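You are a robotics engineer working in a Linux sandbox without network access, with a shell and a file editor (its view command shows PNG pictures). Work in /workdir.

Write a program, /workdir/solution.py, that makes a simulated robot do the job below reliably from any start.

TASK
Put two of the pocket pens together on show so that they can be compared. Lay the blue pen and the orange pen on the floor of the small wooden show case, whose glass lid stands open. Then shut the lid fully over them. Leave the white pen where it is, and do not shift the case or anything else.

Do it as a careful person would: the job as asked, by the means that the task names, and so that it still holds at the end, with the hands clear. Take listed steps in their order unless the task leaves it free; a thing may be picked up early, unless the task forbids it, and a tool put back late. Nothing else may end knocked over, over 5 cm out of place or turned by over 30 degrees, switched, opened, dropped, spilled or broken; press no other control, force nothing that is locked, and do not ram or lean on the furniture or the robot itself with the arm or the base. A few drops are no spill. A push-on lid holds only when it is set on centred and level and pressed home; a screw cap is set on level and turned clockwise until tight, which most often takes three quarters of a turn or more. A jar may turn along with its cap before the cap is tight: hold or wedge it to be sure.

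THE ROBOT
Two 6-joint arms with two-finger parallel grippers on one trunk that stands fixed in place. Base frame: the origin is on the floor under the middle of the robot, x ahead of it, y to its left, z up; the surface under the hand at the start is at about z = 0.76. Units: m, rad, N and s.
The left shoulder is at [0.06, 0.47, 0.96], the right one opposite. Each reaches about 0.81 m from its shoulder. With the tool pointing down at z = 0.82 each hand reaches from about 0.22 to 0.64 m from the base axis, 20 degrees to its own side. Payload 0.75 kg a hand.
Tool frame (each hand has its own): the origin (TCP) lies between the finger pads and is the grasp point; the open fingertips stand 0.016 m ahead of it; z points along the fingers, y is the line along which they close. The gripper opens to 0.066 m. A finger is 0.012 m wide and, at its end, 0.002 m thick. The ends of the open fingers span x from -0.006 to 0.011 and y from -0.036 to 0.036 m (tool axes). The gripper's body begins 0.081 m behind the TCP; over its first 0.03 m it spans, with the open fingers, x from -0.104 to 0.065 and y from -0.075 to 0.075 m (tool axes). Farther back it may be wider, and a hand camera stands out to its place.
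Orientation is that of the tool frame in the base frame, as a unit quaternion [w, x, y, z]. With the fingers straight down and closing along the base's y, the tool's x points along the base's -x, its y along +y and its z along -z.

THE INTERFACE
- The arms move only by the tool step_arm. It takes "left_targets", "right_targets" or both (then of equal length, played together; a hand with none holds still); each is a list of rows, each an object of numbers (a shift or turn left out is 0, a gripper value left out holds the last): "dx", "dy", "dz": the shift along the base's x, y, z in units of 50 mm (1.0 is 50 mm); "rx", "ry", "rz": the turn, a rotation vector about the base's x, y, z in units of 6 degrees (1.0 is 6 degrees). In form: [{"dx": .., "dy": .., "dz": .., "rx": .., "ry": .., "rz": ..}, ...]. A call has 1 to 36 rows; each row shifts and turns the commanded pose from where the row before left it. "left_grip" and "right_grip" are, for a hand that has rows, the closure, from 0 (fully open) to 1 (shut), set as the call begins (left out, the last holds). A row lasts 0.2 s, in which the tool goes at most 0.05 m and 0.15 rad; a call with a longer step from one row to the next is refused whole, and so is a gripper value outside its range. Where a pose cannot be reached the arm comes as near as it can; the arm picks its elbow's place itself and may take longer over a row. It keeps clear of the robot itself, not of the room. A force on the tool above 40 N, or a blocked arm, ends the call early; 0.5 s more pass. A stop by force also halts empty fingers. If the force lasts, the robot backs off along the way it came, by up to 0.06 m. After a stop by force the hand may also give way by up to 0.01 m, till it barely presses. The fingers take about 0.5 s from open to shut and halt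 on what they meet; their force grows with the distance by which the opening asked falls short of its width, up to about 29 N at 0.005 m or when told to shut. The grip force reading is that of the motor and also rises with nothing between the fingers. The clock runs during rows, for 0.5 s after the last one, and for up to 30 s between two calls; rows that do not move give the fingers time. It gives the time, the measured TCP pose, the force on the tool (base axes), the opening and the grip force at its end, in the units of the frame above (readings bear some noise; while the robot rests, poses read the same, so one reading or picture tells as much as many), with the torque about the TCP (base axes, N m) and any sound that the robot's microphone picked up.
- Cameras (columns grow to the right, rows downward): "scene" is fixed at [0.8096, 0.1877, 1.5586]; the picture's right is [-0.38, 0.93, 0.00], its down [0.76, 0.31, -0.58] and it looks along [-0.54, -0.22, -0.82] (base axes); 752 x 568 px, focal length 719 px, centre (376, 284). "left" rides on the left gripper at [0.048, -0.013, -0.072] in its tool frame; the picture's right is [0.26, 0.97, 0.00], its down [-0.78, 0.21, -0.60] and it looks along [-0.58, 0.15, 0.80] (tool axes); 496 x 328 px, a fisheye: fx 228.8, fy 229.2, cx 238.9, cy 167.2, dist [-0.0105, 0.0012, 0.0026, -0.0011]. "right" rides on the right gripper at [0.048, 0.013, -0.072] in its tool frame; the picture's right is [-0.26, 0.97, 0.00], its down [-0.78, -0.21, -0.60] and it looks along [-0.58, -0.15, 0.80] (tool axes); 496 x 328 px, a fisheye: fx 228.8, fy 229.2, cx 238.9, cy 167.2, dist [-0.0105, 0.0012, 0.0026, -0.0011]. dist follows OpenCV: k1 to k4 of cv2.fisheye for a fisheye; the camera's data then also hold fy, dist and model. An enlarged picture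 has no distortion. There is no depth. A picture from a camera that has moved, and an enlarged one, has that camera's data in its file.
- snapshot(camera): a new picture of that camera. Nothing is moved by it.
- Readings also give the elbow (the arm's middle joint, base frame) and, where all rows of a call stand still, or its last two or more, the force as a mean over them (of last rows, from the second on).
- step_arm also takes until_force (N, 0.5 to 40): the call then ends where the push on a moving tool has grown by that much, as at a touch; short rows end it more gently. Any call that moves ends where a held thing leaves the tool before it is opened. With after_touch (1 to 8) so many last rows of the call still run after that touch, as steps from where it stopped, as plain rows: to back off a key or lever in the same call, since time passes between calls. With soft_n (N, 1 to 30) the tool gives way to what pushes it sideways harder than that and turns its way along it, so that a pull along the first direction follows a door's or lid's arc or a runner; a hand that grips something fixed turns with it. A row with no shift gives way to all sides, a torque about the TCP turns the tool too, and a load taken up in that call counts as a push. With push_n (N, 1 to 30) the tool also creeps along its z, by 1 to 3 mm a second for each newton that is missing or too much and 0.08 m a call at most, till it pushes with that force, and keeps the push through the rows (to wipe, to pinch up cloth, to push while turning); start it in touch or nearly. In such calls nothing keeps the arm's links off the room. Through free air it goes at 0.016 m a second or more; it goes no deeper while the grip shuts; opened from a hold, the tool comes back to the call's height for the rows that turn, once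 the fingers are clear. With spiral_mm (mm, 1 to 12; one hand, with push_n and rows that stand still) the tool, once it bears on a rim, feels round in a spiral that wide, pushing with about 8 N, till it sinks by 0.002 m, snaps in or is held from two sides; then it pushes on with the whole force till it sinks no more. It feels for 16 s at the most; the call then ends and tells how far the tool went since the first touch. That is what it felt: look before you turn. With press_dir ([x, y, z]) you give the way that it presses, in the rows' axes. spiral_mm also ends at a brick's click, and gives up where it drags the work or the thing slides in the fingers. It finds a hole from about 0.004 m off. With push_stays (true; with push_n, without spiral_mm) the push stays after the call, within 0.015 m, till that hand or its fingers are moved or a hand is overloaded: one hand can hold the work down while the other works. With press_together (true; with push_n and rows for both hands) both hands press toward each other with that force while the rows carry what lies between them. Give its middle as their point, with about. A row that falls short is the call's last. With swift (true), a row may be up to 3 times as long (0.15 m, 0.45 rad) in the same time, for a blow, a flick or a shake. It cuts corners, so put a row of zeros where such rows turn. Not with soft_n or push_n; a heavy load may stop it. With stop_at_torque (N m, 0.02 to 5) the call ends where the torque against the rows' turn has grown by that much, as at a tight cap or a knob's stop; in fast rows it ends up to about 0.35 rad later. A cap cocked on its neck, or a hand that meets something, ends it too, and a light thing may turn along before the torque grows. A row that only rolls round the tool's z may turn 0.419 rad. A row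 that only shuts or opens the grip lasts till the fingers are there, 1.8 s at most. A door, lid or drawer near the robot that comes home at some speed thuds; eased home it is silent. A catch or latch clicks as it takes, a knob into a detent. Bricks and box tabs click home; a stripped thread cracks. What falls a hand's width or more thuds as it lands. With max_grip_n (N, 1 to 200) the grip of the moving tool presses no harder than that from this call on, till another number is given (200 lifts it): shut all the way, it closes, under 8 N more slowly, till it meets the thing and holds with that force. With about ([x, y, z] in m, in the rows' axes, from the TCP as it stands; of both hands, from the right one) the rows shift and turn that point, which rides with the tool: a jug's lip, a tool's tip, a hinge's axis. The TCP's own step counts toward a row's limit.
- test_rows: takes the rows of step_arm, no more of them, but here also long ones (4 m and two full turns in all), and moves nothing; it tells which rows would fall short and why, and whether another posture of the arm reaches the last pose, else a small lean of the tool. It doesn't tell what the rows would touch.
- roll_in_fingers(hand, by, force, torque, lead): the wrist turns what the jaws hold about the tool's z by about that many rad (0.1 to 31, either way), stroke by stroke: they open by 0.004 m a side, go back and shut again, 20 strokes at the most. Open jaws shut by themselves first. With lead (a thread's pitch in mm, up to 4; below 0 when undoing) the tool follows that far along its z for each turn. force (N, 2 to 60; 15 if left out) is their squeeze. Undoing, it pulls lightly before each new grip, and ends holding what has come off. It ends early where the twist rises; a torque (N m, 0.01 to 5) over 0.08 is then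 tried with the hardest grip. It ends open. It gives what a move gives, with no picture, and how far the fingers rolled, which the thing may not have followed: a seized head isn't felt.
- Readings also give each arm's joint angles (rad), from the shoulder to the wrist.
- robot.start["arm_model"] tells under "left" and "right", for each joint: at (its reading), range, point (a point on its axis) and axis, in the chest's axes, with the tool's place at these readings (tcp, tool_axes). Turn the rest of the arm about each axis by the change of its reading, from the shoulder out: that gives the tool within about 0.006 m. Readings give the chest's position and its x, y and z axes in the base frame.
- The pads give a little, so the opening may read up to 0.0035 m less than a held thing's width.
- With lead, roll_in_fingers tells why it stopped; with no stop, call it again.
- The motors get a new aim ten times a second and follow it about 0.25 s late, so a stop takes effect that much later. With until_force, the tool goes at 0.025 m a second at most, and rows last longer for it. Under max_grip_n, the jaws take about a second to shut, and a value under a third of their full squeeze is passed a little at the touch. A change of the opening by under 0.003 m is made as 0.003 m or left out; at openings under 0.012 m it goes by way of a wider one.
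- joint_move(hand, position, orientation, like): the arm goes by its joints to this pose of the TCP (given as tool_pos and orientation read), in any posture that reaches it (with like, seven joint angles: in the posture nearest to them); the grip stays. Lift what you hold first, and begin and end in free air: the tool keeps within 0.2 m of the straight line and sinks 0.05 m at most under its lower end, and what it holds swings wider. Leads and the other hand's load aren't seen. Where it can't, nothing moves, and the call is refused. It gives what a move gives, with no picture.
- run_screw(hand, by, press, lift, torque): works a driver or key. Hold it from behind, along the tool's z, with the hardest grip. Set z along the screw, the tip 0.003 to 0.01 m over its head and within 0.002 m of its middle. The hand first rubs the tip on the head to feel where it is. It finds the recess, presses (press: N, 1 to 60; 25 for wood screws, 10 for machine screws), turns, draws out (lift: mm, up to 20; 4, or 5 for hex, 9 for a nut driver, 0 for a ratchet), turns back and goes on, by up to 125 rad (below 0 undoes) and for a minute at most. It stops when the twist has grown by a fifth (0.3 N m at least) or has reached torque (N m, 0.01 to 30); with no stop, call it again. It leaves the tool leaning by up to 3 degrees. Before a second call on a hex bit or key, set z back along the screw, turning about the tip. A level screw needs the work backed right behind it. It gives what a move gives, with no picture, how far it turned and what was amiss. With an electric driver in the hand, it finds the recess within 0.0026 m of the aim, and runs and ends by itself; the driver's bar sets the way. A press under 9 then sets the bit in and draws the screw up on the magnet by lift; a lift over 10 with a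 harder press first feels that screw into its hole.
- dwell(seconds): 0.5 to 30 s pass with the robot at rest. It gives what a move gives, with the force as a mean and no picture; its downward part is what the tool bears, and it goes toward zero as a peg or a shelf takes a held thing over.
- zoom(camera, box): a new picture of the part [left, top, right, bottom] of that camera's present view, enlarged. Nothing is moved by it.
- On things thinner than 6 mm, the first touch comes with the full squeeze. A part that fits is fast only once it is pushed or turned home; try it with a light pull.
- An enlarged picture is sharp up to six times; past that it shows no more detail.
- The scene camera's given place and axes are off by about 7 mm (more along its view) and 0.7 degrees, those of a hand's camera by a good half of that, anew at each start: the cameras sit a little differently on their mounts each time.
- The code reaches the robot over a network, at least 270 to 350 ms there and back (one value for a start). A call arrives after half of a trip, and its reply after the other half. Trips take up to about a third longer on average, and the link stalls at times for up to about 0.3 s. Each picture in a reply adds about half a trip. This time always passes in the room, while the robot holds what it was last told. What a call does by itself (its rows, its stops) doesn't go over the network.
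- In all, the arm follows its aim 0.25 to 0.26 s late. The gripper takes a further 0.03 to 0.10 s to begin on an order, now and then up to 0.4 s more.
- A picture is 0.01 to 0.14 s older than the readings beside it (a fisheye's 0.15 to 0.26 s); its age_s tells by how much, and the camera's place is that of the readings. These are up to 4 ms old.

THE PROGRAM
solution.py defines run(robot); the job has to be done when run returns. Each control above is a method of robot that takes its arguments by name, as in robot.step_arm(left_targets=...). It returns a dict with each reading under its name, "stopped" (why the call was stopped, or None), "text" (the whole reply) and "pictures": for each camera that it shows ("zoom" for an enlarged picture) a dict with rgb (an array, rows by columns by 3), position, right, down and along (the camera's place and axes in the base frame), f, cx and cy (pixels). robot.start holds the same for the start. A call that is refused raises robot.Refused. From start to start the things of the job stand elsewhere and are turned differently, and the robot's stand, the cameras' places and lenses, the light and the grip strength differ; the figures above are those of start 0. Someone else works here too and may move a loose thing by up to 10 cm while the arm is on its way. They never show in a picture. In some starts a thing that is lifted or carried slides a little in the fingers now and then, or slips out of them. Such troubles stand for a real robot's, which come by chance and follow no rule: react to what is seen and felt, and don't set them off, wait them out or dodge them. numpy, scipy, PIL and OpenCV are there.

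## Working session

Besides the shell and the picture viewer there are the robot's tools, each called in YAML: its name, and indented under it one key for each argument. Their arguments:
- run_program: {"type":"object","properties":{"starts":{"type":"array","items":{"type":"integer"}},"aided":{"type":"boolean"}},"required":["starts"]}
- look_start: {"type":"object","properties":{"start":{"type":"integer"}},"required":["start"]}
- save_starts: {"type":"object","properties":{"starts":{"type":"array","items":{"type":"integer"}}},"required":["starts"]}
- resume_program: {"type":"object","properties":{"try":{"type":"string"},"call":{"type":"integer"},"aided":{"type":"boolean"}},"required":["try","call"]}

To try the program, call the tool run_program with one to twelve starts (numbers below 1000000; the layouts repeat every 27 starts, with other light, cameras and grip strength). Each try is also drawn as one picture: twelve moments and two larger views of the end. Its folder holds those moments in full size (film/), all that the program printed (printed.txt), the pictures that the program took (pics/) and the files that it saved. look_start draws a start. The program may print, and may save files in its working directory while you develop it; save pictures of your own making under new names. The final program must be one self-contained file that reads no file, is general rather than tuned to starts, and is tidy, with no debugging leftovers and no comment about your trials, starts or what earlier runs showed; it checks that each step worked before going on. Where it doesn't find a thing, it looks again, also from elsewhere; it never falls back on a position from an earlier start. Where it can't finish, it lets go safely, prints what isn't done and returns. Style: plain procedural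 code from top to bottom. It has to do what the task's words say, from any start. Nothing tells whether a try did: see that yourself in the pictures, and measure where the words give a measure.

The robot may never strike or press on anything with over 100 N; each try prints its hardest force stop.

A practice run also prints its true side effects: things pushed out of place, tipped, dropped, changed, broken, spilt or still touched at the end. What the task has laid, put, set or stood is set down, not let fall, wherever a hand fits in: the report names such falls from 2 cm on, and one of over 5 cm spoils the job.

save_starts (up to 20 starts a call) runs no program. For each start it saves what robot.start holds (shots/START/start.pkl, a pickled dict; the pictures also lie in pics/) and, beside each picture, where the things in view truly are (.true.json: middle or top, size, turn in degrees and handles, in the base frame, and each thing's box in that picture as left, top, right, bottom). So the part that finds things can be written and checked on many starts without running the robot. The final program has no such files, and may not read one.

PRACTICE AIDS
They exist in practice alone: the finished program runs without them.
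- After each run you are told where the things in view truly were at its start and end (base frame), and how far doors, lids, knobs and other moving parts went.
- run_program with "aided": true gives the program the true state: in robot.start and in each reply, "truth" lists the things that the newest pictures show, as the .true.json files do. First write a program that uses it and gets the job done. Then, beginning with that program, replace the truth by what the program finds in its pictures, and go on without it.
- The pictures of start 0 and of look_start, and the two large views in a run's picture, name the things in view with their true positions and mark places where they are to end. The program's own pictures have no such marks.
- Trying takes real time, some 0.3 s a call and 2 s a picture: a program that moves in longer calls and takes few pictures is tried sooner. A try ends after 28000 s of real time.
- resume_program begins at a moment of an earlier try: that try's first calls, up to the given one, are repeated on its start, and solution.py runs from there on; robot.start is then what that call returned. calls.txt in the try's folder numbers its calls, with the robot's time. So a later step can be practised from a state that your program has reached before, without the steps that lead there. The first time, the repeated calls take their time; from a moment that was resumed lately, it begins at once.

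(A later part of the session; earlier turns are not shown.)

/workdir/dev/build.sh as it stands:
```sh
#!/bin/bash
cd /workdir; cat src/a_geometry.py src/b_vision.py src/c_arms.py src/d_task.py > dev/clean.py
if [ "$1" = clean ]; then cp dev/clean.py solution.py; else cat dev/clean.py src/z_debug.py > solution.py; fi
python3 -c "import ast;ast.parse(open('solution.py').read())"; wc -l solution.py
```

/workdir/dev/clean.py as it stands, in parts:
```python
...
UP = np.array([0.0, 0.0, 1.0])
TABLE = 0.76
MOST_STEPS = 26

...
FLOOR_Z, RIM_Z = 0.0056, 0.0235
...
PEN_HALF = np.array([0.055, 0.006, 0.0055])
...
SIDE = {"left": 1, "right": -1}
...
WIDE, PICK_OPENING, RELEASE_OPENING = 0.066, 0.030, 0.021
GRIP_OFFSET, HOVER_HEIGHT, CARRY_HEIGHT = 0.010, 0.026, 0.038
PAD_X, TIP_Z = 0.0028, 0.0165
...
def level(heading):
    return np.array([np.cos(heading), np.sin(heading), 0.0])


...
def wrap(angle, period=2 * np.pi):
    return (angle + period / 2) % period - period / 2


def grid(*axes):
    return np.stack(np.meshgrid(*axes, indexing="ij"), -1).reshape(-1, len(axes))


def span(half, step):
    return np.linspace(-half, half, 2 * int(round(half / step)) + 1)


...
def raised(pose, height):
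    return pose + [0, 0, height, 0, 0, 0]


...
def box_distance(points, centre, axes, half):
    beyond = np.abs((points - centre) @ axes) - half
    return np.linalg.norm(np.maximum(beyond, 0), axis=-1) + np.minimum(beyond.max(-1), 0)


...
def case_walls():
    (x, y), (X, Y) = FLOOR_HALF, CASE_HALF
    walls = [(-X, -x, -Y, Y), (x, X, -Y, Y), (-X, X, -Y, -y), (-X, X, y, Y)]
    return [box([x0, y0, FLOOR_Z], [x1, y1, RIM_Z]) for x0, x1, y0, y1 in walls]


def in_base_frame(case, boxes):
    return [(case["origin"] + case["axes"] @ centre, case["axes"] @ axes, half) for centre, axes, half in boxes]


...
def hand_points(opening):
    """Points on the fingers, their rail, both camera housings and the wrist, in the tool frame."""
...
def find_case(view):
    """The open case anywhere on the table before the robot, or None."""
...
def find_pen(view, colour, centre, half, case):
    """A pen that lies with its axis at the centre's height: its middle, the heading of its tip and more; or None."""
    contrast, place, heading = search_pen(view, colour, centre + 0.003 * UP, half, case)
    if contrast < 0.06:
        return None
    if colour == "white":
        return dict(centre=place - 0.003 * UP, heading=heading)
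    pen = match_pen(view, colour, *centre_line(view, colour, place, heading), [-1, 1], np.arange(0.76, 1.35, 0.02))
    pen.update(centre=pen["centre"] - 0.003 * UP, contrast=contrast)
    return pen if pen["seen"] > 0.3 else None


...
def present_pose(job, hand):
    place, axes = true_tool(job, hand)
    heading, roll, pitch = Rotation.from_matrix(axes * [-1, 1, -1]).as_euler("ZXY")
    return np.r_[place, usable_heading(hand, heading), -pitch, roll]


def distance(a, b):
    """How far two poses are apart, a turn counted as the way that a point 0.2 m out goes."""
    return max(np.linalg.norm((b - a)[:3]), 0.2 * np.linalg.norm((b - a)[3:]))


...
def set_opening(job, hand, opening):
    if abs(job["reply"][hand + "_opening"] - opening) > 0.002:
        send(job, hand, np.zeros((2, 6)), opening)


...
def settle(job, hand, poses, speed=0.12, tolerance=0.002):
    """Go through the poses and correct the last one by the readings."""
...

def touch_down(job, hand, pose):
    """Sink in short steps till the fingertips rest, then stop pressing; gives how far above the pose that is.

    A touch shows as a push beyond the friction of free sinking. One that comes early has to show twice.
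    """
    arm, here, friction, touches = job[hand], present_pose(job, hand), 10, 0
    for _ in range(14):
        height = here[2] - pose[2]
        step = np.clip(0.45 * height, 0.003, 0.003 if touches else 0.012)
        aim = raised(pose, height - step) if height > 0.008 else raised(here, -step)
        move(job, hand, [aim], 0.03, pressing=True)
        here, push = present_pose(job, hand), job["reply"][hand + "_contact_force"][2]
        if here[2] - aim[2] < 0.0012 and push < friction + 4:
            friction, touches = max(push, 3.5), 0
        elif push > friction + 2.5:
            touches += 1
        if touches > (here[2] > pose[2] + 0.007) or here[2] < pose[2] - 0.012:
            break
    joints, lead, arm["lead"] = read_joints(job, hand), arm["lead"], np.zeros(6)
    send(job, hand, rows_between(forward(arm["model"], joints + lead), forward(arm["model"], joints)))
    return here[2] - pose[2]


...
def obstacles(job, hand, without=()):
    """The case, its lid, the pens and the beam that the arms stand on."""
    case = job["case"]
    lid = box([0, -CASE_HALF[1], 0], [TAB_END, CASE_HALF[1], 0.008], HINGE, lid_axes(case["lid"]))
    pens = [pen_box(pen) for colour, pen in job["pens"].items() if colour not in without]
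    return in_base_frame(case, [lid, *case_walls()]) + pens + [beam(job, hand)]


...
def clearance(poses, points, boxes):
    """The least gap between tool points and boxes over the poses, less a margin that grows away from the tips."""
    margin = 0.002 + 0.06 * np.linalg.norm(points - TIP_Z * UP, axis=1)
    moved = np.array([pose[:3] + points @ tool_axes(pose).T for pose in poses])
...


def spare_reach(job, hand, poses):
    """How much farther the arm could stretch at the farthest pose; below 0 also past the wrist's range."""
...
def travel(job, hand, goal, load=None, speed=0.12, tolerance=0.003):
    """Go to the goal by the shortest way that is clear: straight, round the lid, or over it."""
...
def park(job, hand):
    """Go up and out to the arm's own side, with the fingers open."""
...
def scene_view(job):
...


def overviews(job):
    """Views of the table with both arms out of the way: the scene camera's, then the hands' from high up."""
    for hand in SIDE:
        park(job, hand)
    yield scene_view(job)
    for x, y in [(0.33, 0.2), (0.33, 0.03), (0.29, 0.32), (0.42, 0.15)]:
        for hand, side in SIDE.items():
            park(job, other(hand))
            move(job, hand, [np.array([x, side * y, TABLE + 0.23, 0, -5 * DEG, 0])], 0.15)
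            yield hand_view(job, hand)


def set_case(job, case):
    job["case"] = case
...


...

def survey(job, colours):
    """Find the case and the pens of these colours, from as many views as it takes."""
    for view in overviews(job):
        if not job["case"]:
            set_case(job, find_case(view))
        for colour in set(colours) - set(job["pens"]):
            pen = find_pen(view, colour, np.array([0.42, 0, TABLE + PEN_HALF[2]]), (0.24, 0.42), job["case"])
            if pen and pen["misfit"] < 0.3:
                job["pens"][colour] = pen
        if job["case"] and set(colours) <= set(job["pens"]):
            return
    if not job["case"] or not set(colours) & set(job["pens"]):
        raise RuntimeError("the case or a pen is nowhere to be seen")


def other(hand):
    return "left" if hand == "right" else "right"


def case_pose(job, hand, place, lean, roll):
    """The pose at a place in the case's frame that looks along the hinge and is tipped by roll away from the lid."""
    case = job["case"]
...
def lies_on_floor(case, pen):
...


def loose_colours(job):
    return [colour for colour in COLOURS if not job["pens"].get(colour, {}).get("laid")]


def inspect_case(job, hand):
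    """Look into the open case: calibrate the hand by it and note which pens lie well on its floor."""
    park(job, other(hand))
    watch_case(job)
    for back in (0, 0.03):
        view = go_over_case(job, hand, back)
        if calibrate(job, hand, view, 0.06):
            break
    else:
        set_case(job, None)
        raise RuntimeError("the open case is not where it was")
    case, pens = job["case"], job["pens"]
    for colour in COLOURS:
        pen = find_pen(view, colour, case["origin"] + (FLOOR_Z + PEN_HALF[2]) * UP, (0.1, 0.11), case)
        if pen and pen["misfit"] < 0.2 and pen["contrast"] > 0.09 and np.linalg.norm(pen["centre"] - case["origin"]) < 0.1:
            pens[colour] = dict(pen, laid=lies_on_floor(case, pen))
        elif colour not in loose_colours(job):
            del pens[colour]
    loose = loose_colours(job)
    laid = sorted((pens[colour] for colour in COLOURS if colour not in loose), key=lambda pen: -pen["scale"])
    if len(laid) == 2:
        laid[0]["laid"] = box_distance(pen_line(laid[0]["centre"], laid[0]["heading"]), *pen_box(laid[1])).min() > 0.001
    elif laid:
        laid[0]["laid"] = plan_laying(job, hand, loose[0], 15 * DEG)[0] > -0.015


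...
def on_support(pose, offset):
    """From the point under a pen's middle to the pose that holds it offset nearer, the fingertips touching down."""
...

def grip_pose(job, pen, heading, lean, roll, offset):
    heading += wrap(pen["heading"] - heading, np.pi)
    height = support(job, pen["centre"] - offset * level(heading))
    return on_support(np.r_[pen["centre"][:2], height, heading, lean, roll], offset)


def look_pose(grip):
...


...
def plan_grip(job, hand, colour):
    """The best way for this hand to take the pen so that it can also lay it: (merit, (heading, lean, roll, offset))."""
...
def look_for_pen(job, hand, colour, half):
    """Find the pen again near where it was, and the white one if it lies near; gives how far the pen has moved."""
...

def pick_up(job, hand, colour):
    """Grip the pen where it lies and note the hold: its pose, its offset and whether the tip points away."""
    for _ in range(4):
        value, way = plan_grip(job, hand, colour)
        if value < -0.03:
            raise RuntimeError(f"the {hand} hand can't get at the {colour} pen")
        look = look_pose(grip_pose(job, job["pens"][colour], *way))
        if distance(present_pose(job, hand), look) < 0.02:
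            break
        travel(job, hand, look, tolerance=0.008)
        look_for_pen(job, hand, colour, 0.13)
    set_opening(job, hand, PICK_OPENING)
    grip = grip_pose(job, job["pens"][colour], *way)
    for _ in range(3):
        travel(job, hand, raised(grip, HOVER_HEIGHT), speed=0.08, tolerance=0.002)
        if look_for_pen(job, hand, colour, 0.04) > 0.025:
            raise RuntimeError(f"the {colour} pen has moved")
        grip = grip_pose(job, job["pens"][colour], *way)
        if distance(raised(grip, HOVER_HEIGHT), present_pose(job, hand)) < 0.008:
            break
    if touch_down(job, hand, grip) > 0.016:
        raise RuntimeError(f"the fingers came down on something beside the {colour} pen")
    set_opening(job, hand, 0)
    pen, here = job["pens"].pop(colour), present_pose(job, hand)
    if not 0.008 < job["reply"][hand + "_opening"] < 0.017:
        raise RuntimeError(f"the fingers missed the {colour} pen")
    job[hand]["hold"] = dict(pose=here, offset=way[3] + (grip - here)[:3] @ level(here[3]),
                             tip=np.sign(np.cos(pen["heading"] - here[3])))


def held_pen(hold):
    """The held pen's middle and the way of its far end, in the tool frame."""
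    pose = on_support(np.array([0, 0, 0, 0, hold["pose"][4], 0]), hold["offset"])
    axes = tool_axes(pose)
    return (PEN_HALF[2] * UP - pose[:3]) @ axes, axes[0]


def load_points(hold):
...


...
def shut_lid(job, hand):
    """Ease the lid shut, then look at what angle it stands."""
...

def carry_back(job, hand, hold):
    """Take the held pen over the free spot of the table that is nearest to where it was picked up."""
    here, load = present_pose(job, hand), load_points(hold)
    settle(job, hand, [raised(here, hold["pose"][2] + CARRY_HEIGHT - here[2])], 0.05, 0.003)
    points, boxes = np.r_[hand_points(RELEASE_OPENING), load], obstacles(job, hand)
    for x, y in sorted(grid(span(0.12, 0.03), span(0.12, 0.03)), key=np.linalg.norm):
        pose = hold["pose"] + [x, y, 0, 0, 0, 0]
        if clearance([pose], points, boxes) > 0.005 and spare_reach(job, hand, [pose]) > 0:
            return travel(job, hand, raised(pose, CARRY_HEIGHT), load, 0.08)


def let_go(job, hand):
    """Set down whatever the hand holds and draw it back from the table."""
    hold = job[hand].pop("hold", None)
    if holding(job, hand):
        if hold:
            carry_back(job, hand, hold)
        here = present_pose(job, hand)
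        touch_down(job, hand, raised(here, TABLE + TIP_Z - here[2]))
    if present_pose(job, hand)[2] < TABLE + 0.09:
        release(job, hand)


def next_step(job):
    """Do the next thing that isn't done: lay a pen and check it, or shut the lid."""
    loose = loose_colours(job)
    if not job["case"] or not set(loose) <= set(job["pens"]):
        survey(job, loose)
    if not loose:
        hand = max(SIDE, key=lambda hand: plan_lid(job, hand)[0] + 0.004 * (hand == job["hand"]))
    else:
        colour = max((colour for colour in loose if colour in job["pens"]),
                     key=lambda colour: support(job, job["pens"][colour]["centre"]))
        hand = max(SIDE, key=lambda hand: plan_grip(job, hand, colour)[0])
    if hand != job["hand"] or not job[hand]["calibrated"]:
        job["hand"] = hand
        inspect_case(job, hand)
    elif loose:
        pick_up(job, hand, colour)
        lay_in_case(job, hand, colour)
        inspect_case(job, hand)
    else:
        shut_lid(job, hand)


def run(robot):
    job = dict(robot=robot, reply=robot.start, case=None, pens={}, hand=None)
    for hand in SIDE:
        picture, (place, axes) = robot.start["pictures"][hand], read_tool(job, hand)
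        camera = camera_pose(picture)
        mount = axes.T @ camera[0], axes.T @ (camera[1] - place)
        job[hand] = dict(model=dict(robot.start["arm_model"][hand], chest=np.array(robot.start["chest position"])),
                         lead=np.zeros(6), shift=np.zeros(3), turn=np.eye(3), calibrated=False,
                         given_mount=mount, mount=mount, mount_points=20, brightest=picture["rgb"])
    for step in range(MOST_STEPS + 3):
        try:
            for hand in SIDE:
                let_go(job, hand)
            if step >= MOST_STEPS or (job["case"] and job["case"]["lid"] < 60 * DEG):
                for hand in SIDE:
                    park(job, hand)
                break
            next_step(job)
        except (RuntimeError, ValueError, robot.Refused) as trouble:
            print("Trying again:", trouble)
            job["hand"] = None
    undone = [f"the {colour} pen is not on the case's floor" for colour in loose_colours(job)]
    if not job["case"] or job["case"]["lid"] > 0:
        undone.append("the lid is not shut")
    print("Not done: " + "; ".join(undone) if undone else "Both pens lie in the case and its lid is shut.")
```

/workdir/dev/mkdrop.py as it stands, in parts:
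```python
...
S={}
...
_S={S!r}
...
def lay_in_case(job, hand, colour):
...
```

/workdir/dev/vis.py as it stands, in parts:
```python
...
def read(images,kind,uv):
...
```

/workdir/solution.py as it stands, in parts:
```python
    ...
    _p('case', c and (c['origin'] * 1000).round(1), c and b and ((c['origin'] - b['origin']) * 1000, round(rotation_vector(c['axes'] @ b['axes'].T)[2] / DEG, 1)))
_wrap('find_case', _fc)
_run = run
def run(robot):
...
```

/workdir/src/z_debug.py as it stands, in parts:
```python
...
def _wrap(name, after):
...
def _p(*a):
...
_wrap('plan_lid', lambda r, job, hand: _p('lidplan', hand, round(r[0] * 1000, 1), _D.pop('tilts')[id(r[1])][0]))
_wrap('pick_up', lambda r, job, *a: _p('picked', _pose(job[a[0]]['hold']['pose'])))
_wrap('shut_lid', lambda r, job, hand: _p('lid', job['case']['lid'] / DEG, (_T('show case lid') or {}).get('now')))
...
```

View /workdir/dev/m1.png

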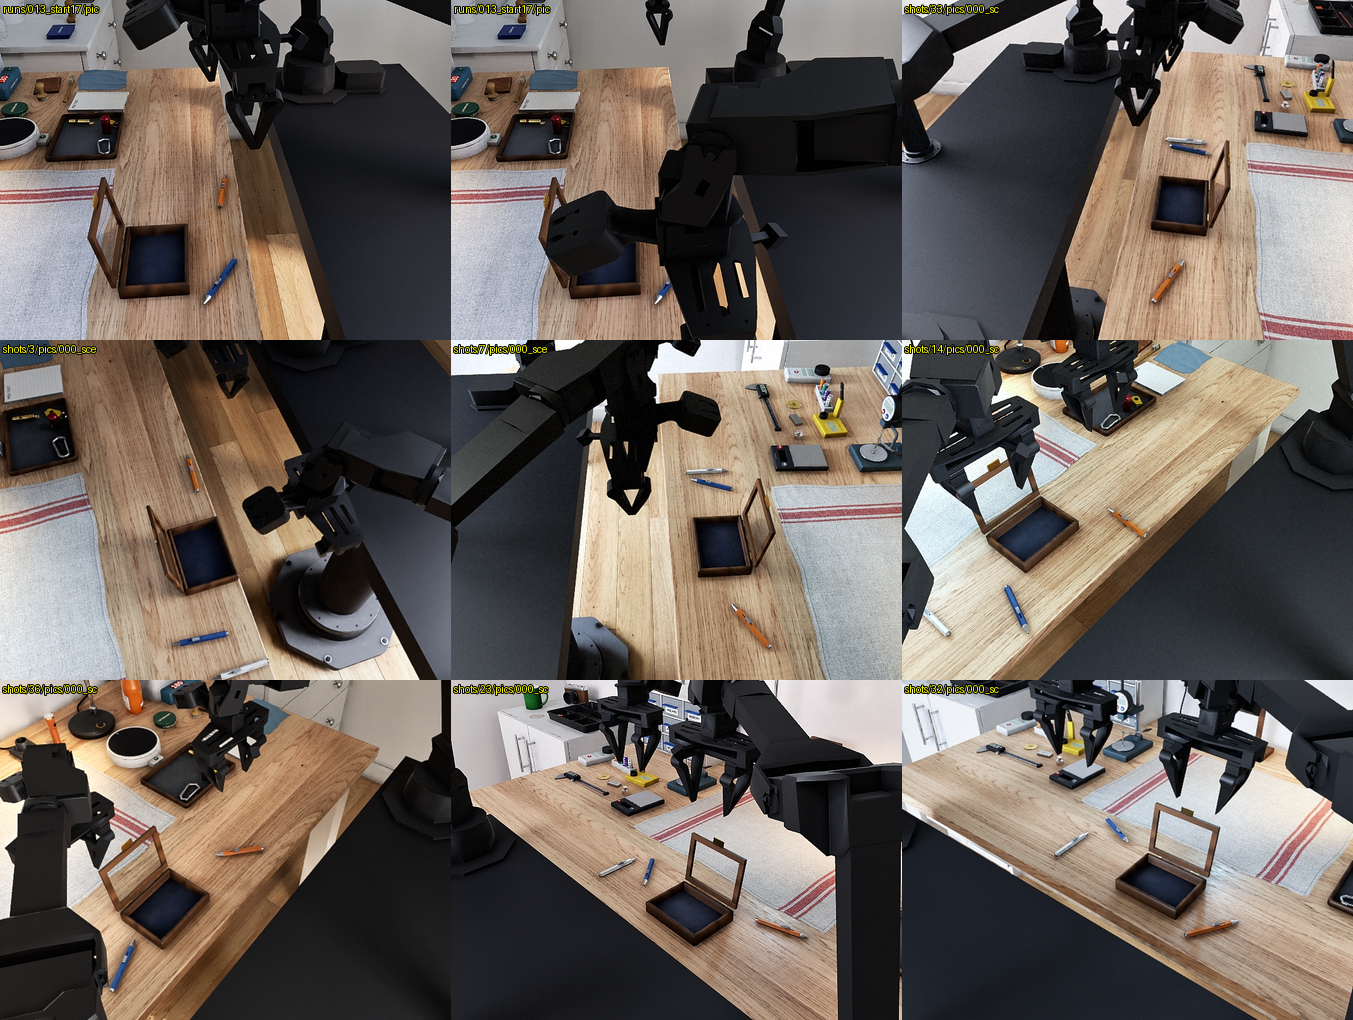

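```bash
cd /workdir; cp -r src /tmp/src_c4; cat > /tmp/e.py <<'E'
import sys; sys.path.insert(0,'dev'); from ed import *
sub('v','''    pen.update(centre=pen["centre"] - 0.003 * UP, contrast=contrast)
''','''    pen.update(centre=pen["centre"] - 0.003 * UP, contrast=contrast,
               likeness=2 * contrast - pen["misfit"] - abs(pen["scale"] - 1) / 2)
''')
rep('d','def overviews(job):','    for x, y in [(0.33','''def overviews(job):
    """Views of the table: the scene camera's, before and after the arms make way, then the hands' from high up."""
    yield scene_view(job)
    for hand in SIDE:
        park(job, hand)
    yield scene_view(job)
''')
rep('d','def survey(job, colours):','def other(hand)','''def survey(job, colours):
    """Find the case and the pens of these colours, from as many views as it takes to be sure of them."""
    best = {colour: -0.1 for colour in colours if colour not in job["pens"]}
    for view in overviews(job):
        if not job["case"]:
            set_case(job, find_case(view))
        if not job["case"]:
            continue
        for colour in best:
            pen = find_pen(view, colour, np.array([0.42, 0, TABLE + PEN_HALF[2]]), (0.2, 0.42), job["case"])
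            if pen and pen["likeness"] > best[colour]:
                job["pens"][colour], best[colour] = pen, pen["likeness"]
        if min(best.values(), default=1) > 0.14:
            return
    if not job["case"]:
        raise RuntimeError("the open case is nowhere to be seen")
    if colours and not set(colours) & set(job["pens"]):
        raise RuntimeError(f"the {colours[0]} pen is nowhere to be seen")


''')
sub('d','''def loose_colours(job):''','''def perch_on_rim(case, eye, pen):
    """The point of the rim under a pen that shows in front of the rim's top; None for any other pen."""
    along = pen["scale"] * np.array(sorted(span(0.052, 0.002), key=abs))
    rays = pen["centre"] + np.outer(along, level(pen["heading"])) - eye
    in_rim, on_axis = (eye + rays * (TABLE + RIM_Z + height - eye[2]) / rays[0, 2] for height in (-0.002, PEN_HALF[2]))
    over = np.min([box_distance(in_rim, *wall) for wall in in_base_frame(case, case_walls())], 0) < -0.0015
    return on_axis[over][0] - PEN_HALF[2] * UP if over.any() else None


def loose_colours(job):''')
sub('d','''            pens[colour] = dict(pen, laid=lies_on_floor(case, pen))
''','''            pens[colour] = dict(pen, laid=lies_on_floor(case, pen))
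            if not pens[colour]["laid"]:
                pens[colour]["perch"] = perch_on_rim(case, view["camera"][1], pen)
''')
sub('d','''def grip_pose(job, pen, heading, lean, roll, offset):
    heading += wrap(pen["heading"] - heading, np.pi)
''','''def perched(pen):
    return pen.get("perch") is not None


def grip_pose(job, pen, heading, lean, roll, offset):
    heading += wrap(pen["heading"] - heading, np.pi)
    if perched(pen):
        return on_support(np.r_[pen["perch"], heading, lean, roll], 0)
''')
rep('d','def pick_up(job, hand, colour):','def held_pen','''def take_hold(job, hand, colour):
    """Shut the fingers on the pen and note the hold: its pose, its offset and whether the tip points away."""
    set_opening(job, hand, 0)
    pen, here = job["pens"].pop(colour), present_pose(job, hand)
    if not 0.008 < job["reply"][hand + "_opening"] < 0.017:
        raise RuntimeError(f"the fingers missed the {colour} pen")
    at_middle = on_support(np.r_[pen["centre"], here[3:]], 0)
    job[hand]["hold"] = dict(pose=here, offset=(at_middle - here)[:3] @ level(here[3]),
                             tip=np.sign(np.cos(pen["heading"] - here[3])))


def choose_grip(job, hand, colour):
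    value, way = plan_grip(job, hand, colour)
    if value < -0.03:
        del job["pens"][colour]
        raise RuntimeError(f"the {hand} hand can't get at the {colour} pen")
    return way


def pick_up(job, hand, colour):
    """Go to the pen, looking again on the way, and grip it where it lies."""
    for _ in range(4):
        way = choose_grip(job, hand, colour)
        look = look_pose(grip_pose(job, job["pens"][colour], *way))
        if distance(present_pose(job, hand), look) < 0.02:
            break
        travel(job, hand, look, tolerance=0.008)
        look_for_pen(job, hand, colour, 0.13)
    set_opening(job, hand, PICK_OPENING)
    grip = grip_pose(job, job["pens"][colour], *way)
    for _ in range(3):
        travel(job, hand, raised(grip, HOVER_HEIGHT), speed=0.08, tolerance=0.002)
        if look_for_pen(job, hand, colour, 0.04) > 0.025:
            raise RuntimeError(f"the {colour} pen has moved")
        grip = grip_pose(job, job["pens"][colour], *way)
        if distance(raised(grip, HOVER_HEIGHT), present_pose(job, hand)) < 0.008:
            break
    if touch_down(job, hand, grip) > 0.016:
        raise RuntimeError(f"the fingers came down on something beside the {colour} pen")
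    take_hold(job, hand, colour)


def take_off_rim(job, hand, colour):
    """Grip the pen where it rests on the case's rim and set it down on the table."""
    grip = grip_pose(job, job["pens"][colour], *choose_grip(job, hand, colour))
    set_opening(job, hand, PICK_OPENING)
    travel(job, hand, raised(grip, HOVER_HEIGHT), speed=0.08, tolerance=0.002)
    touch_down(job, hand, grip, 0)
    take_hold(job, hand, colour)
    let_go(job, hand)


''')
sub('c','def touch_down(job, hand, pose):','def touch_down(job, hand, pose, deepest=0.012):')
sub('c','here[2] < pose[2] - 0.012:','here[2] < pose[2] - deepest:')
rep('d','def carry_back(job, hand, hold):','def let_go','''def carry_back(job, hand, hold):
    """Take the held pen over a free spot of the table near where it was picked up, no nearer to the table's edge."""
    here, load, height = present_pose(job, hand), load_points(hold), hold["pose"][2] + CARRY_HEIGHT
    settle(job, hand, [raised(here, height - here[2])], 0.05, 0.003)
    points, boxes = np.r_[hand_points(PICK_OPENING), load], obstacles(job, hand)
    for shift in sorted(grid(np.arange(0, 0.13, 0.03), span(0.18, 0.03)), key=np.linalg.norm):
        pose = np.r_[hold["pose"][:2] + shift, TABLE + TIP_Z, hold["pose"][3:]]
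        if clearance([pose], points, boxes) > 0.005 and spare_reach(job, hand, [pose]) > 0:
            return travel(job, hand, raised(pose, height - pose[2]), load, 0.08)


''')
rep('d','    if hand != job["hand"] or not job[hand]["calibrated"]:','def run(robot)','''    if hand != job["hand"] or not job[hand]["calibrated"]:
        job["hand"] = hand
        inspect_case(job, hand)
    if loose_colours(job) != loose:
        return
    if not loose:
        shut_lid(job, hand)
    elif perched(job["pens"][colour]):
        take_off_rim(job, hand, colour)
    else:
        pick_up(job, hand, colour)
        lay_in_case(job, hand, colour)
        inspect_case(job, hand)


''')
sub('g','MOST_STEPS = 26','MOST_STEPS = 18')
sub('z',"_wrap('pick_up', lambda","_wrap('perch_on_rim', lambda r, case, *a: _p('perch', None if r is None else (r - case['origin']) * 1000))\n_wrap('take_hold', lambda")
E
python3 /tmp/e.py; dev/build.sh; python3 dev/mkdrop.py 12,blue,-20,45,0 15,blue,-20,70,20 17,orange,-5,0,35 33,blue,-20,55,30 36,orange,-30,60,-20 3,blue,0,62,0
```

```text
1234 solution.py
```

run_program:
  starts: [12,15,17,33,36,3]
  aided: true

```text
start 12: the program ran to its end; ended at 1 s after 1 calls; force stops 0; side effects: none; picture: runs/014_start12/film.png
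truly, at the start (base frame, m): blue slider pen middle [0.482, 0.216, 0.765], turned -129.0 degrees; show case floor top [0.445, 0.05, 0.766], turned -90.0 degrees; orange slider pen middle [0.358, -0.158, 0.765], turned -54.0 degrees; show case lid middle [0.516, 0.05, 0.843], turned to 100.0 degrees (shut 0.0, open 100.0); orange pen thumb slider middle [0.364, -0.167, 0.772], slid to 0.0 (shut 0.0, open 0.008); show case middle [0.445, 0.05, 0.773], turned -90.0 degrees; blue pen thumb slider middle [0.476, 0.208, 0.772], slid to 0.0 (shut 0.0, open 0.008); white slider pen middle [0.443, 0.29, 0.765], turned 0.0 degrees; white pen thumb slider middle [0.453, 0.29, 0.772], slid to 0.0 (shut 0.0, open 0.008); carabiner gate middle [0.556, -0.33, 0.767], turned to -0.0 degrees (shut 0.0, open 32.0); steel carabiner middle [0.569, -0.329, 0.767], turned -82.0 degrees; capsule cap middle [0.57, -0.397, 0.802], turned -90.0 degrees
truly, at the end (base frame, m): blue slider pen middle [0.482, 0.216, 0.765], turned -129.0 degrees; show case floor top [0.445, 0.05, 0.766], turned -90.0 degrees; orange slider pen middle [0.358, -0.158, 0.765], turned -54.0 degrees; show case lid middle [0.516, 0.05, 0.843], turned to 100.0 degrees (shut 0.0, open 100.0); orange pen thumb slider middle [0.364, -0.167, 0.772], slid to 0.0 (shut 0.0, open 0.008); show case middle [0.445, 0.05, 0.773], turned -90.0 degrees; blue pen thumb slider middle [0.476, 0.208, 0.772], slid to 0.0 (shut 0.0, open 0.008); white slider pen middle [0.443, 0.29, 0.765], turned 0.0 degrees; white pen thumb slider middle [0.453, 0.29, 0.772], slid to 0.0 (shut 0.0, open 0.008); carabiner gate middle [0.556, -0.33, 0.767], turned to -0.0 degrees (shut 0.0, open 32.0); steel carabiner middle [0.569, -0.329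, 0.767], turned -82.0 degrees; capsule cap middle [0.57, -0.397, 0.802], turned -90.0 degrees
truly, parts that move: show case lid turns from 0 (shut) to 100 (open) degrees: 100 at the start, 100 to 100 on the way, 100 at the end; orange pen thumb slider slides from 0 (shut) to 8 (open) mm: 0 at the start, 0 to 0 on the way, 0 at the end; blue pen thumb slider slides from 0 (shut) to 8 (open) mm: 0 at the start, 0 to 0 on the way, 0 at the end; white pen thumb slider slides from 0 (shut) to 8 (open) mm: 0 at the start, 0 to 0 on the way, 0 at the end; carabiner gate turns from 0 (shut) to 32 (open) degrees: -0 at the start, -0 to -0 on the way, -0 at the end
Traceback (most recent call last):
  File "solution.py", line 1231, in run
    try: _run(R())
         ~~~~^^^^^
  File "solution.py", line 1154, in run
    next_step(job)
    ~~~~~~~~~^^^^^
  File "solution.py", line 1115, in next_step
    survey(job, loose)
    ~~~~~~^^^^^^^^^^^^
  File "solution.py", line 740, in survey
    pen = find_pen(view, colour, np.array([0.42, 0, TABLE + PEN_HALF[2]]), (0.2, 0.42), job["case"])
  File "solution.py", line 1172, in g
    r = f(*a, **k); after(r, *a, **k); return r
                    ~~~~~^^^^^^^^^^^^
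  File "solution.py", line 1197, in _fp
    if p is None or not job['case']: return _p('find', colour, p and 'ok')
                        ~~~^^^^^^^^
KeyError: 'case'

start 15: the program ran to its end; ended at 0 s after 1 calls; force stops 0; side effects: none; picture: runs/014_start15/film.png
truly, at the start (base frame, m): blue slider pen middle [0.312, 0.1, 0.765], turned -173.0 degrees; show case floor top [0.38, -0.069, 0.766], turned -90.0 degrees; orange slider pen middle [0.426, -0.246, 0.765], turned -121.0 degrees; show case lid middle [0.451, -0.069, 0.843], turned to 100.0 degrees (shut 0.0, open 100.0); blue pen thumb slider middle [0.302, 0.099, 0.772], slid to 0.0 (shut 0.0, open 0.008); show case middle [0.38, -0.069, 0.773], turned -90.0 degrees; white pen thumb slider middle [0.388, 0.171, 0.772], slid to 0.0 (shut 0.0, open 0.008); orange pen thumb slider middle [0.421, -0.255, 0.772], slid to 0.0 (shut 0.0, open 0.008); white slider pen middle [0.378, 0.171, 0.765], turned 0.0 degrees; tare key middle [0.576, 0.116, 0.777], slid to -0.0 (shut 0.0, open 0.002); scale power key middle [0.58, 0.184, 0.777], slid to -0.0 (shut 0.0, open 0.002)
truly, at the end (base frame, m): blue slider pen middle [0.312, 0.1, 0.765], turned -173.0 degrees; show case floor top [0.38, -0.069, 0.766], turned -90.0 degrees; orange slider pen middle [0.426, -0.246, 0.765], turned -121.0 degrees; show case lid middle [0.451, -0.069, 0.843], turned to 100.0 degrees (shut 0.0, open 100.0); blue pen thumb slider middle [0.302, 0.099, 0.772], slid to 0.0 (shut 0.0, open 0.008); show case middle [0.38, -0.069, 0.773], turned -90.0 degrees; white pen thumb slider middle [0.388, 0.171, 0.772], slid to 0.0 (shut 0.0, open 0.008); orange pen thumb slider middle [0.421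, -0.255, 0.772], slid to 0.0 (shut 0.0, open 0.008); white slider pen middle [0.378, 0.171, 0.765], turned 0.0 degrees; tare key middle [0.576, 0.116, 0.777], slid to -0.0 (shut 0.0, open 0.002); scale power key middle [0.58, 0.184, 0.777], slid to -0.0 (shut 0.0, open 0.002)
truly, parts that move: show case lid turns from 0 (shut) to 100 (open) degrees: 100 at the start, 100 to 100 on the way, 100 at the end; blue pen thumb slider slides from 0 (shut) to 8 (open) mm: 0 at the start, 0 to 0 on the way, 0 at the end; white pen thumb slider slides from 0 (shut) to 8 (open) mm: 0 at the start, 0 to 0 on the way, 0 at the end; orange pen thumb slider slides from 0 (shut) to 8 (open) mm: 0 at the start, 0 to 0 on the way, 0 at the end; tare key slides from 0 (shut) to 2 (open) mm: -0 at the start, -0 to -0 on the way, -0 at the end; scale power key slides from 0 (shut) to 2 (open) mm: -0 at the start, -0 to -0 on the way, -0 at the end
Traceback (most recent call last):
  File "solution.py", line 1231, in run
    try: _run(R())
         ~~~~^^^^^
  File "solution.py", line 1154, in run
    next_step(job)
    ~~~~~~~~~^^^^^
  File "solution.py", line 1115, in next_step
    survey(job, loose)
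    ~~~~~~^^^^^^^^^^^^
  File "solution.py", line 740, in survey
    pen = find_pen(view, colour, np.array([0.42, 0, TABLE + PEN_HALF[2]]), (0.2, 0.42), job["case"])
  File "solution.py", line 1172, in g
    r = f(*a, **k); after(r, *a, **k); return r
                    ~~~~~^^^^^^^^^^^^
  File "solution.py", line 1197, in _fp
    if p is None or not job['case']: return _p('find', colour, p and 'ok')
                        ~~~^^^^^^^^
KeyError: 'case'

start 17: the program ran to its end; ended at 1 s after 1 calls; force stops 0; side effects: none; picture: runs/014_start17/film.png
truly, at the start (base frame, m): blue slider pen middle [0.326, 0.101, 0.765], turned 57.0 degrees; show case floor top [0.432, 0.05, 0.766], turned -90.0 degrees; orange slider pen middle [0.303, -0.14, 0.765], turned -101.0 degrees; show case lid middle [0.503, 0.05, 0.843], turned to 100.0 degrees (shut 0.0, open 100.0); orange pen thumb slider middle [0.301, -0.15, 0.772], slid to 0.0 (shut 0.0, open 0.008); show case middle [0.432, 0.05, 0.773], turned -90.0 degrees; blue pen thumb slider middle [0.332, 0.11, 0.772], slid to 0.0 (shut 0.0, open 0.008); white pen thumb slider middle [0.44, 0.29, 0.772], slid to 0.0 (shut 0.0, open 0.008); white slider pen middle [0.43, 0.29, 0.765], turned 0.0 degrees; carabiner gate middle [0.556, -0.33, 0.767], turned to -0.0 degrees (shut 0.0, open 32.0); steel carabiner middle [0.569, -0.329, 0.767], turned -82.0 degrees; capsule cap middle [0.57, -0.397, 0.802], turned -90.0 degrees; pill capsule middle [0.57, -0.397, 0.782], turned -90.0 degrees
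truly, at the end (base frame, m): blue slider pen middle [0.326, 0.101, 0.765], turned 57.0 degrees; show case floor top [0.432, 0.05, 0.766], turned -90.0 degrees; orange slider pen middle [0.303, -0.14, 0.765], turned -101.0 degrees; show case lid middle [0.503, 0.05, 0.843], turned to 100.0 degrees (shut 0.0, open 100.0); orange pen thumb slider middle [0.301, -0.15, 0.772], slid to 0.0 (shut 0.0, open 0.008); show case middle [0.432, 0.05, 0.773], turned -90.0 degrees; blue pen thumb slider middle [0.332, 0.11, 0.772], slid to 0.0 (shut 0.0, open 0.008); white pen thumb slider middle [0.44, 0.29, 0.772], slid to 0.0 (shut 0.0, open 0.008); white slider pen middle [0.43, 0.29, 0.765], turned 0.0 degrees; carabiner gate middle [0.556, -0.33, 0.767], turned to -0.0 degrees (shut 0.0, open 32.0); steel carabiner middle [0.569, -0.329, 0.767], turned -82.0 degrees; capsule cap middle [0.57, -0.397, 0.802], turned -90.0 degrees; pill capsule middle [0.57, -0.397, 0.782], turned -90.0 degrees
truly, parts that move: show case lid turns from 0 (shut) to 100 (open) degrees: 100 at the start, 100 to 100 on the way, 100 at the end; orange pen thumb slider slides from 0 (shut) to 8 (open) mm: 0 at the start, 0 to 0 on the way, 0 at the end; blue pen thumb slider slides from 0 (shut) to 8 (open) mm: 0 at the start, 0 to 0 on the way, 0 at the end; white pen thumb slider slides from 0 (shut) to 8 (open) mm: 0 at the start, 0 to 0 on the way, 0 at the end; carabiner gate turns from 0 (shut) to 32 (open) degrees: -0 at the start, -0 to -0 on the way, -0 at the end
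Traceback (most recent call last):
  File "solution.py", line 1231, in run
    try: _run(R())
         ~~~~^^^^^
  File "solution.py", line 1154, in run
    next_step(job)
    ~~~~~~~~~^^^^^
  File "solution.py", line 1115, in next_step
    survey(job, loose)
    ~~~~~~^^^^^^^^^^^^
  File "solution.py", line 740, in survey
    pen = find_pen(view, colour, np.array([0.42, 0, TABLE + PEN_HALF[2]]), (0.2, 0.42), job["case"])
  File "solution.py", line 1172, in g
    r = f(*a, **k); after(r, *a, **k); return r
                    ~~~~~^^^^^^^^^^^^
  File "solution.py", line 1197, in _fp
    if p is None or not job['case']: return _p('find', colour, p and 'ok')
                        ~~~^^^^^^^^
KeyError: 'case'

start 33: the program ran to its end; ended at 1 s after 1 calls; force stops 0; side effects: none; picture: runs/014_start33/film.png
truly, at the start (base frame, m): blue slider pen middle [0.39, 0.194, 0.765], turned -11.0 degrees; show case floor top [0.38, -0.009, 0.766], turned -90.0 degrees; orange slider pen middle [0.372, -0.2, 0.765], turned 65.0 degrees; show case lid middle [0.451, -0.009, 0.843], turned to 100.0 degrees (shut 0.0, open 100.0); blue pen thumb slider middle [0.4, 0.192, 0.772], slid to 0.0 (shut 0.0, open 0.008); white pen thumb slider middle [0.388, 0.231, 0.772], slid to 0.0 (shut 0.0, open 0.008); white slider pen middle [0.378, 0.231, 0.765], turned 0.0 degrees; show case middle [0.38, -0.009, 0.773], turned -90.0 degrees; orange pen thumb slider middle [0.377, -0.19, 0.772], slid to 0.0 (shut 0.0, open 0.008); tare key middle [0.576, 0.316, 0.777], slid to -0.0 (shut 0.0, open 0.002); scale power key middle [0.58, 0.384, 0.777], slid to -0.0 (shut 0.0, open 0.002); pocket scale middle [0.622, 0.348, 0.769], turned -93.0 degrees
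truly, at the end (base frame, m): blue slider pen middle [0.39, 0.194, 0.765], turned -11.0 degrees; show case floor top [0.38, -0.009, 0.766], turned -90.0 degrees; orange slider pen middle [0.372, -0.2, 0.765], turned 65.0 degrees; show case lid middle [0.451, -0.009, 0.843], turned to 100.0 degrees (shut 0.0, open 100.0); blue pen thumb slider middle [0.4, 0.192, 0.772], slid to 0.0 (shut 0.0, open 0.008); white pen thumb slider middle [0.388, 0.231, 0.772], slid to 0.0 (shut 0.0, open 0.008); white slider pen middle [0.378, 0.231, 0.765], turned 0.0 degrees; show case middle [0.38, -0.009, 0.773], turned -90.0 degrees; orange pen thumb slider middle [0.377, -0.19, 0.772], slid to 0.0 (shut 0.0, open 0.008); tare key middle [0.576, 0.316, 0.777], slid to -0.0 (shut 0.0, open 0.002); scale power key middle [0.58, 0.384, 0.777], slid to -0.0 (shut 0.0, open 0.002); pocket scale middle [0.622, 0.348, 0.769], turned -93.0 degrees
truly, parts that move: show case lid turns from 0 (shut) to 100 (open) degrees: 100 at the start, 100 to 100 on the way, 100 at the end; blue pen thumb slider slides from 0 (shut) to 8 (open) mm: 0 at the start, 0 to 0 on the way, 0 at the end; white pen thumb slider slides from 0 (shut) to 8 (open) mm: 0 at the start, 0 to 0 on the way, 0 at the end; orange pen thumb slider slides from 0 (shut) to 8 (open) mm: 0 at the start, 0 to 0 on the way, 0 at the end; tare key slides from 0 (shut) to 2 (open) mm: -0 at the start, -0 to -0 on the way, -0 at the end; scale power key slides from 0 (shut) to 2 (open) mm: -0 at the start, -0 to -0 on the way, -0 at the end
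Traceback (most recent call last):
  File "solution.py", line 1231, in run
    try: _run(R())
         ~~~~^^^^^
  File "solution.py", line 1154, in run
    next_step(job)
    ~~~~~~~~~^^^^^
  File "solution.py", line 1115, in next_step
    survey(job, loose)
    ~~~~~~^^^^^^^^^^^^
  File "solution.py", line 740, in survey
    pen = find_pen(view, colour, np.array([0.42, 0, TABLE + PEN_HALF[2]]), (0.2, 0.42), job["case"])
  File "solution.py", line 1172, in g
    r = f(*a, **k); after(r, *a, **k); return r
                    ~~~~~^^^^^^^^^^^^
  File "solution.py", line 1197, in _fp
    if p is None or not job['case']: return _p('find', colour, p and 'ok')
                        ~~~^^^^^^^^
KeyError: 'case'

start 36: the program ran to its end; ended at 1 s after 1 calls; force stops 0; side effects: none; picture: runs/014_start36/film.png
truly, at the start (base frame, m): blue slider pen middle [0.36, 0.206, 0.765], turned -68.0 degrees; show case floor top [0.38, 0.066, 0.766], turned -90.0 degrees; orange slider pen middle [0.353, -0.148, 0.765], turned 49.0 degrees; show case lid middle [0.451, 0.066, 0.843], turned to 100.0 degrees (shut 0.0, open 100.0); blue pen thumb slider middle [0.364, 0.196, 0.772], slid to 0.0 (shut 0.0, open 0.008); white pen thumb slider middle [0.388, 0.306, 0.772], slid to 0.0 (shut 0.0, open 0.008); orange pen thumb slider middle [0.359, -0.14, 0.772], slid to 0.0 (shut 0.0, open 0.008); white slider pen middle [0.378, 0.306, 0.765], turned 0.0 degrees; show case middle [0.38, 0.066, 0.773], turned -90.0 degrees; carabiner gate middle [0.556, -0.23, 0.767], turned to -0.0 degrees (shut 0.0, open 32.0); steel carabiner middle [0.569, -0.229, 0.767], turned -82.0 degrees; capsule cap middle [0.57, -0.297, 0.802], turned -90.0 degrees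; pill capsule middle [0.57, -0.297, 0.782], turned -90.0 degrees; felt tray middle [0.615, -0.282, 0.768], turned -90.0 degrees; striped linen tea towel middle [0.741, 0.15, 0.761], its own corners [[0.531, 0.455, 0.761], [0.534, -0.145, 0.761], [0.957, -0.149, 0.761], [0.954, 0.451, 0.762]], 100% lying open; yellow fob light middle [0.567, -0.339, 0.768], turned -29.0 degrees
truly, at the end (base frame, m): blue slider pen middle [0.36, 0.206, 0.765], turned -68.0 degrees; show case floor top [0.38, 0.066, 0.766], turned -90.0 degrees; orange slider pen middle [0.353, -0.148, 0.765], turned 49.0 degrees; show case lid middle [0.451, 0.066, 0.843], turned to 100.0 degrees (shut 0.0, open 100.0); blue pen thumb slider middle [0.364, 0.196, 0.772], slid to 0.0 (shut 0.0, open 0.008); white pen thumb slider middle [0.388, 0.306, 0.772], slid to 0.0 (shut 0.0, open 0.008); orange pen thumb slider middle [0.359, -0.14, 0.772], slid to 0.0 (shut 0.0, open 0.008); white slider pen middle [0.378, 0.306, 0.765], turned 0.0 degrees; show case middle [0.38, 0.066, 0.773], turned -90.0 degrees; carabiner gate middle [0.556, -0.23, 0.767], turned to -0.0 degrees (shut 0.0, open 32.0); steel carabiner middle [0.569, -0.229, 0.767], turned -82.0 degrees; capsule cap middle [0.57, -0.297, 0.802], turned -90.0 degrees; pill capsule middle [0.57, -0.297, 0.782], turned -90.0 degrees; felt tray middle [0.615, -0.282, 0.768], turned -90.0 degrees; striped linen tea towel middle [0.741, 0.15, 0.761], its own corners [[0.531, 0.455, 0.761], [0.534, -0.145, 0.761], [0.957, -0.149, 0.761], [0.954, 0.451, 0.762]], 100% lying open; yellow fob light middle [0.567, -0.339, 0.768], turned -29.0 degrees
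truly, parts that move: show case lid turns from 0 (shut) to 100 (open) degrees: 100 at the start, 100 to 100 on the way, 100 at the end; blue pen thumb slider slides from 0 (shut) to 8 (open) mm: 0 at the start, 0 to 0 on the way, 0 at the end; white pen thumb slider slides from 0 (shut) to 8 (open) mm: 0 at the start, 0 to 0 on the way, 0 at the end; orange pen thumb slider slides from 0 (shut) to 8 (open) mm: 0 at the start, 0 to 0 on the way, 0 at the end; carabiner gate turns from 0 (shut) to 32 (open) degrees: -0 at the start, -0 to -0 on the way, -0 at the end
Traceback (most recent call last):
  File "solution.py", line 1231, in run
    try: _run(R())
         ~~~~^^^^^
  File "solution.py", line 1154, in run
    next_step(job)
    ~~~~~~~~~^^^^^
  File "solution.py", line 1115, in next_step
    survey(job, loose)
    ~~~~~~^^^^^^^^^^^^
  File "solution.py", line 740, in survey
    pen = find_pen(view, colour, np.array([0.42, 0, TABLE + PEN_HALF[2]]), (0.2, 0.42), job["case"])
  File "solution.py", line 1172, in g
    r = f(*a, **k); after(r, *a, **k); return r
                    ~~~~~^^^^^^^^^^^^
  File "solution.py", line 1197, in _fp
    if p is None or not job['case']: return _p('find', colour, p and 'ok')
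                        ~~~^^^^^^^^
KeyError: 'case'

start 3: the program ran to its end; ended at 1 s after 1 calls; force stops 0; side effects: none; picture: runs/014_start3/film.png
truly, at the start (base frame, m): blue slider pen middle [0.531, 0.163, 0.765], turned -6.0 degrees; show case floor top [0.478, 0.0, 0.766], turned -90.0 degrees; orange slider pen middle [0.44, -0.211, 0.765], turned -93.0 degrees; show case lid middle [0.549, 0.0, 0.843], turned to 100.0 degrees (shut 0.0, open 100.0); orange pen thumb slider middle [0.439, -0.221, 0.772], slid to 0.0 (shut 0.0, open 0.008); white slider pen middle [0.476, 0.24, 0.765], turned 0.0 degrees; show case middle [0.478, 0.0, 0.773], turned -90.0 degrees; white pen thumb slider middle [0.486, 0.24, 0.772], slid to 0.0 (shut 0.0, open 0.008); blue pen thumb slider middle [0.541, 0.162, 0.772], slid to 0.0 (shut 0.0, open 0.008)
truly, at the end (base frame, m): blue slider pen middle [0.531, 0.163, 0.765], turned -6.0 degrees; show case floor top [0.478, 0.0, 0.766], turned -90.0 degrees; orange slider pen middle [0.44, -0.211, 0.765], turned -93.0 degrees; show case lid middle [0.549, 0.0, 0.843], turned to 100.0 degrees (shut 0.0, open 100.0); orange pen thumb slider middle [0.439, -0.221, 0.772], slid to 0.0 (shut 0.0, open 0.008); white slider pen middle [0.476, 0.24, 0.765], turned 0.0 degrees; show case middle [0.478, 0.0, 0.773], turned -90.0 degrees; white pen thumb slider middle [0.486, 0.24, 0.772], slid to 0.0 (shut 0.0, open 0.008); blue pen thumb slider middle [0.541, 0.162, 0.772], slid to 0.0 (shut 0.0, open 0.008)
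truly, parts that move: show case lid turns from 0 (shut) to 100 (open) degrees: 100 at the start, 100 to 100 on the way, 100 at the end; orange pen thumb slider slides from 0 (shut) to 8 (open) mm: 0 at the start, 0 to 0 on the way, 0 at the end; white pen thumb slider slides from 0 (shut) to 8 (open) mm: 0 at the start, 0 to 0 on the way, 0 at the end; blue pen thumb slider slides from 0 (shut) to 8 (open) mm: 0 at the start, 0 to 0 on the way, 0 at the end
Traceback (most recent call last):
  File "solution.py", line 1231, in run
    try: _run(R())
         ~~~~^^^^^
  File "solution.py", line 1154, in run
    next_step(job)
    ~~~~~~~~~^^^^^
  File "solution.py", line 1115, in next_step
    survey(job, loose)
    ~~~~~~^^^^^^^^^^^^
  File "solution.py", line 740, in survey
    pen = find_pen(view, colour, np.array([0.42, 0, TABLE + PEN_HALF[2]]), (0.2, 0.42), job["case"])
  File "solution.py", line 1172, in g
    r = f(*a, **k); after(r, *a, **k); return r
                    ~~~~~^^^^^^^^^^^^
  File "solution.py", line 1197, in _fp
    if p is None or not job['case']: return _p('find', colour, p and 'ok')
                        ~~~^^^^^^^^
KeyError: 'case'
```

```bash
cd /workdir; cat > /tmp/e.py <<'E'
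import sys; sys.path.insert(0,'dev'); from ed import *
sub('z',"_wrap('find_case', _fc)","_wrap('find_case', _fc)\n_wrap('scene_view', lambda *a: None)")
sub('g','MOST_STEPS = 18','MOST_STEPS = 16')
sub('d','(0.2, 0.42), job["case"])','(0.21, 0.42), job["case"])')
E
python3 /tmp/e.py; cat > dev/smoke.py <<'E'
"""runs solution.py against a dummy that replays the start's pictures, till the first few moves"""
import pickle,os,sys
st=pickle.load(open('/workdir/shots/3/start.pkl','rb')); G={}
src=open('/workdir/solution.py').read(); os.makedirs('/tmp/smoke',exist_ok=True); os.chdir('/tmp/smoke'); exec(src,G)
class R:
    class Refused(Exception): pass
    start=st; n=0
    def snapshot(s,camera): return st
    def step_arm(s,**k):
        s.n+=1
        if s.n>4: print('smoke ok'); os._exit(0)
        return dict(st,stopped=None,text='')
G['run'](R())
E
dev/build.sh; python3 dev/mkdrop.py 12,blue,-20,45,0 15,blue,-20,70,20 17,orange,-5,0,35 33,blue,-20,55,30 36,orange,-30,60,-20 3,blue,0,62,0; python3 -u dev/smoke.py
```

```text
1235 solution.py
smoke ok
```

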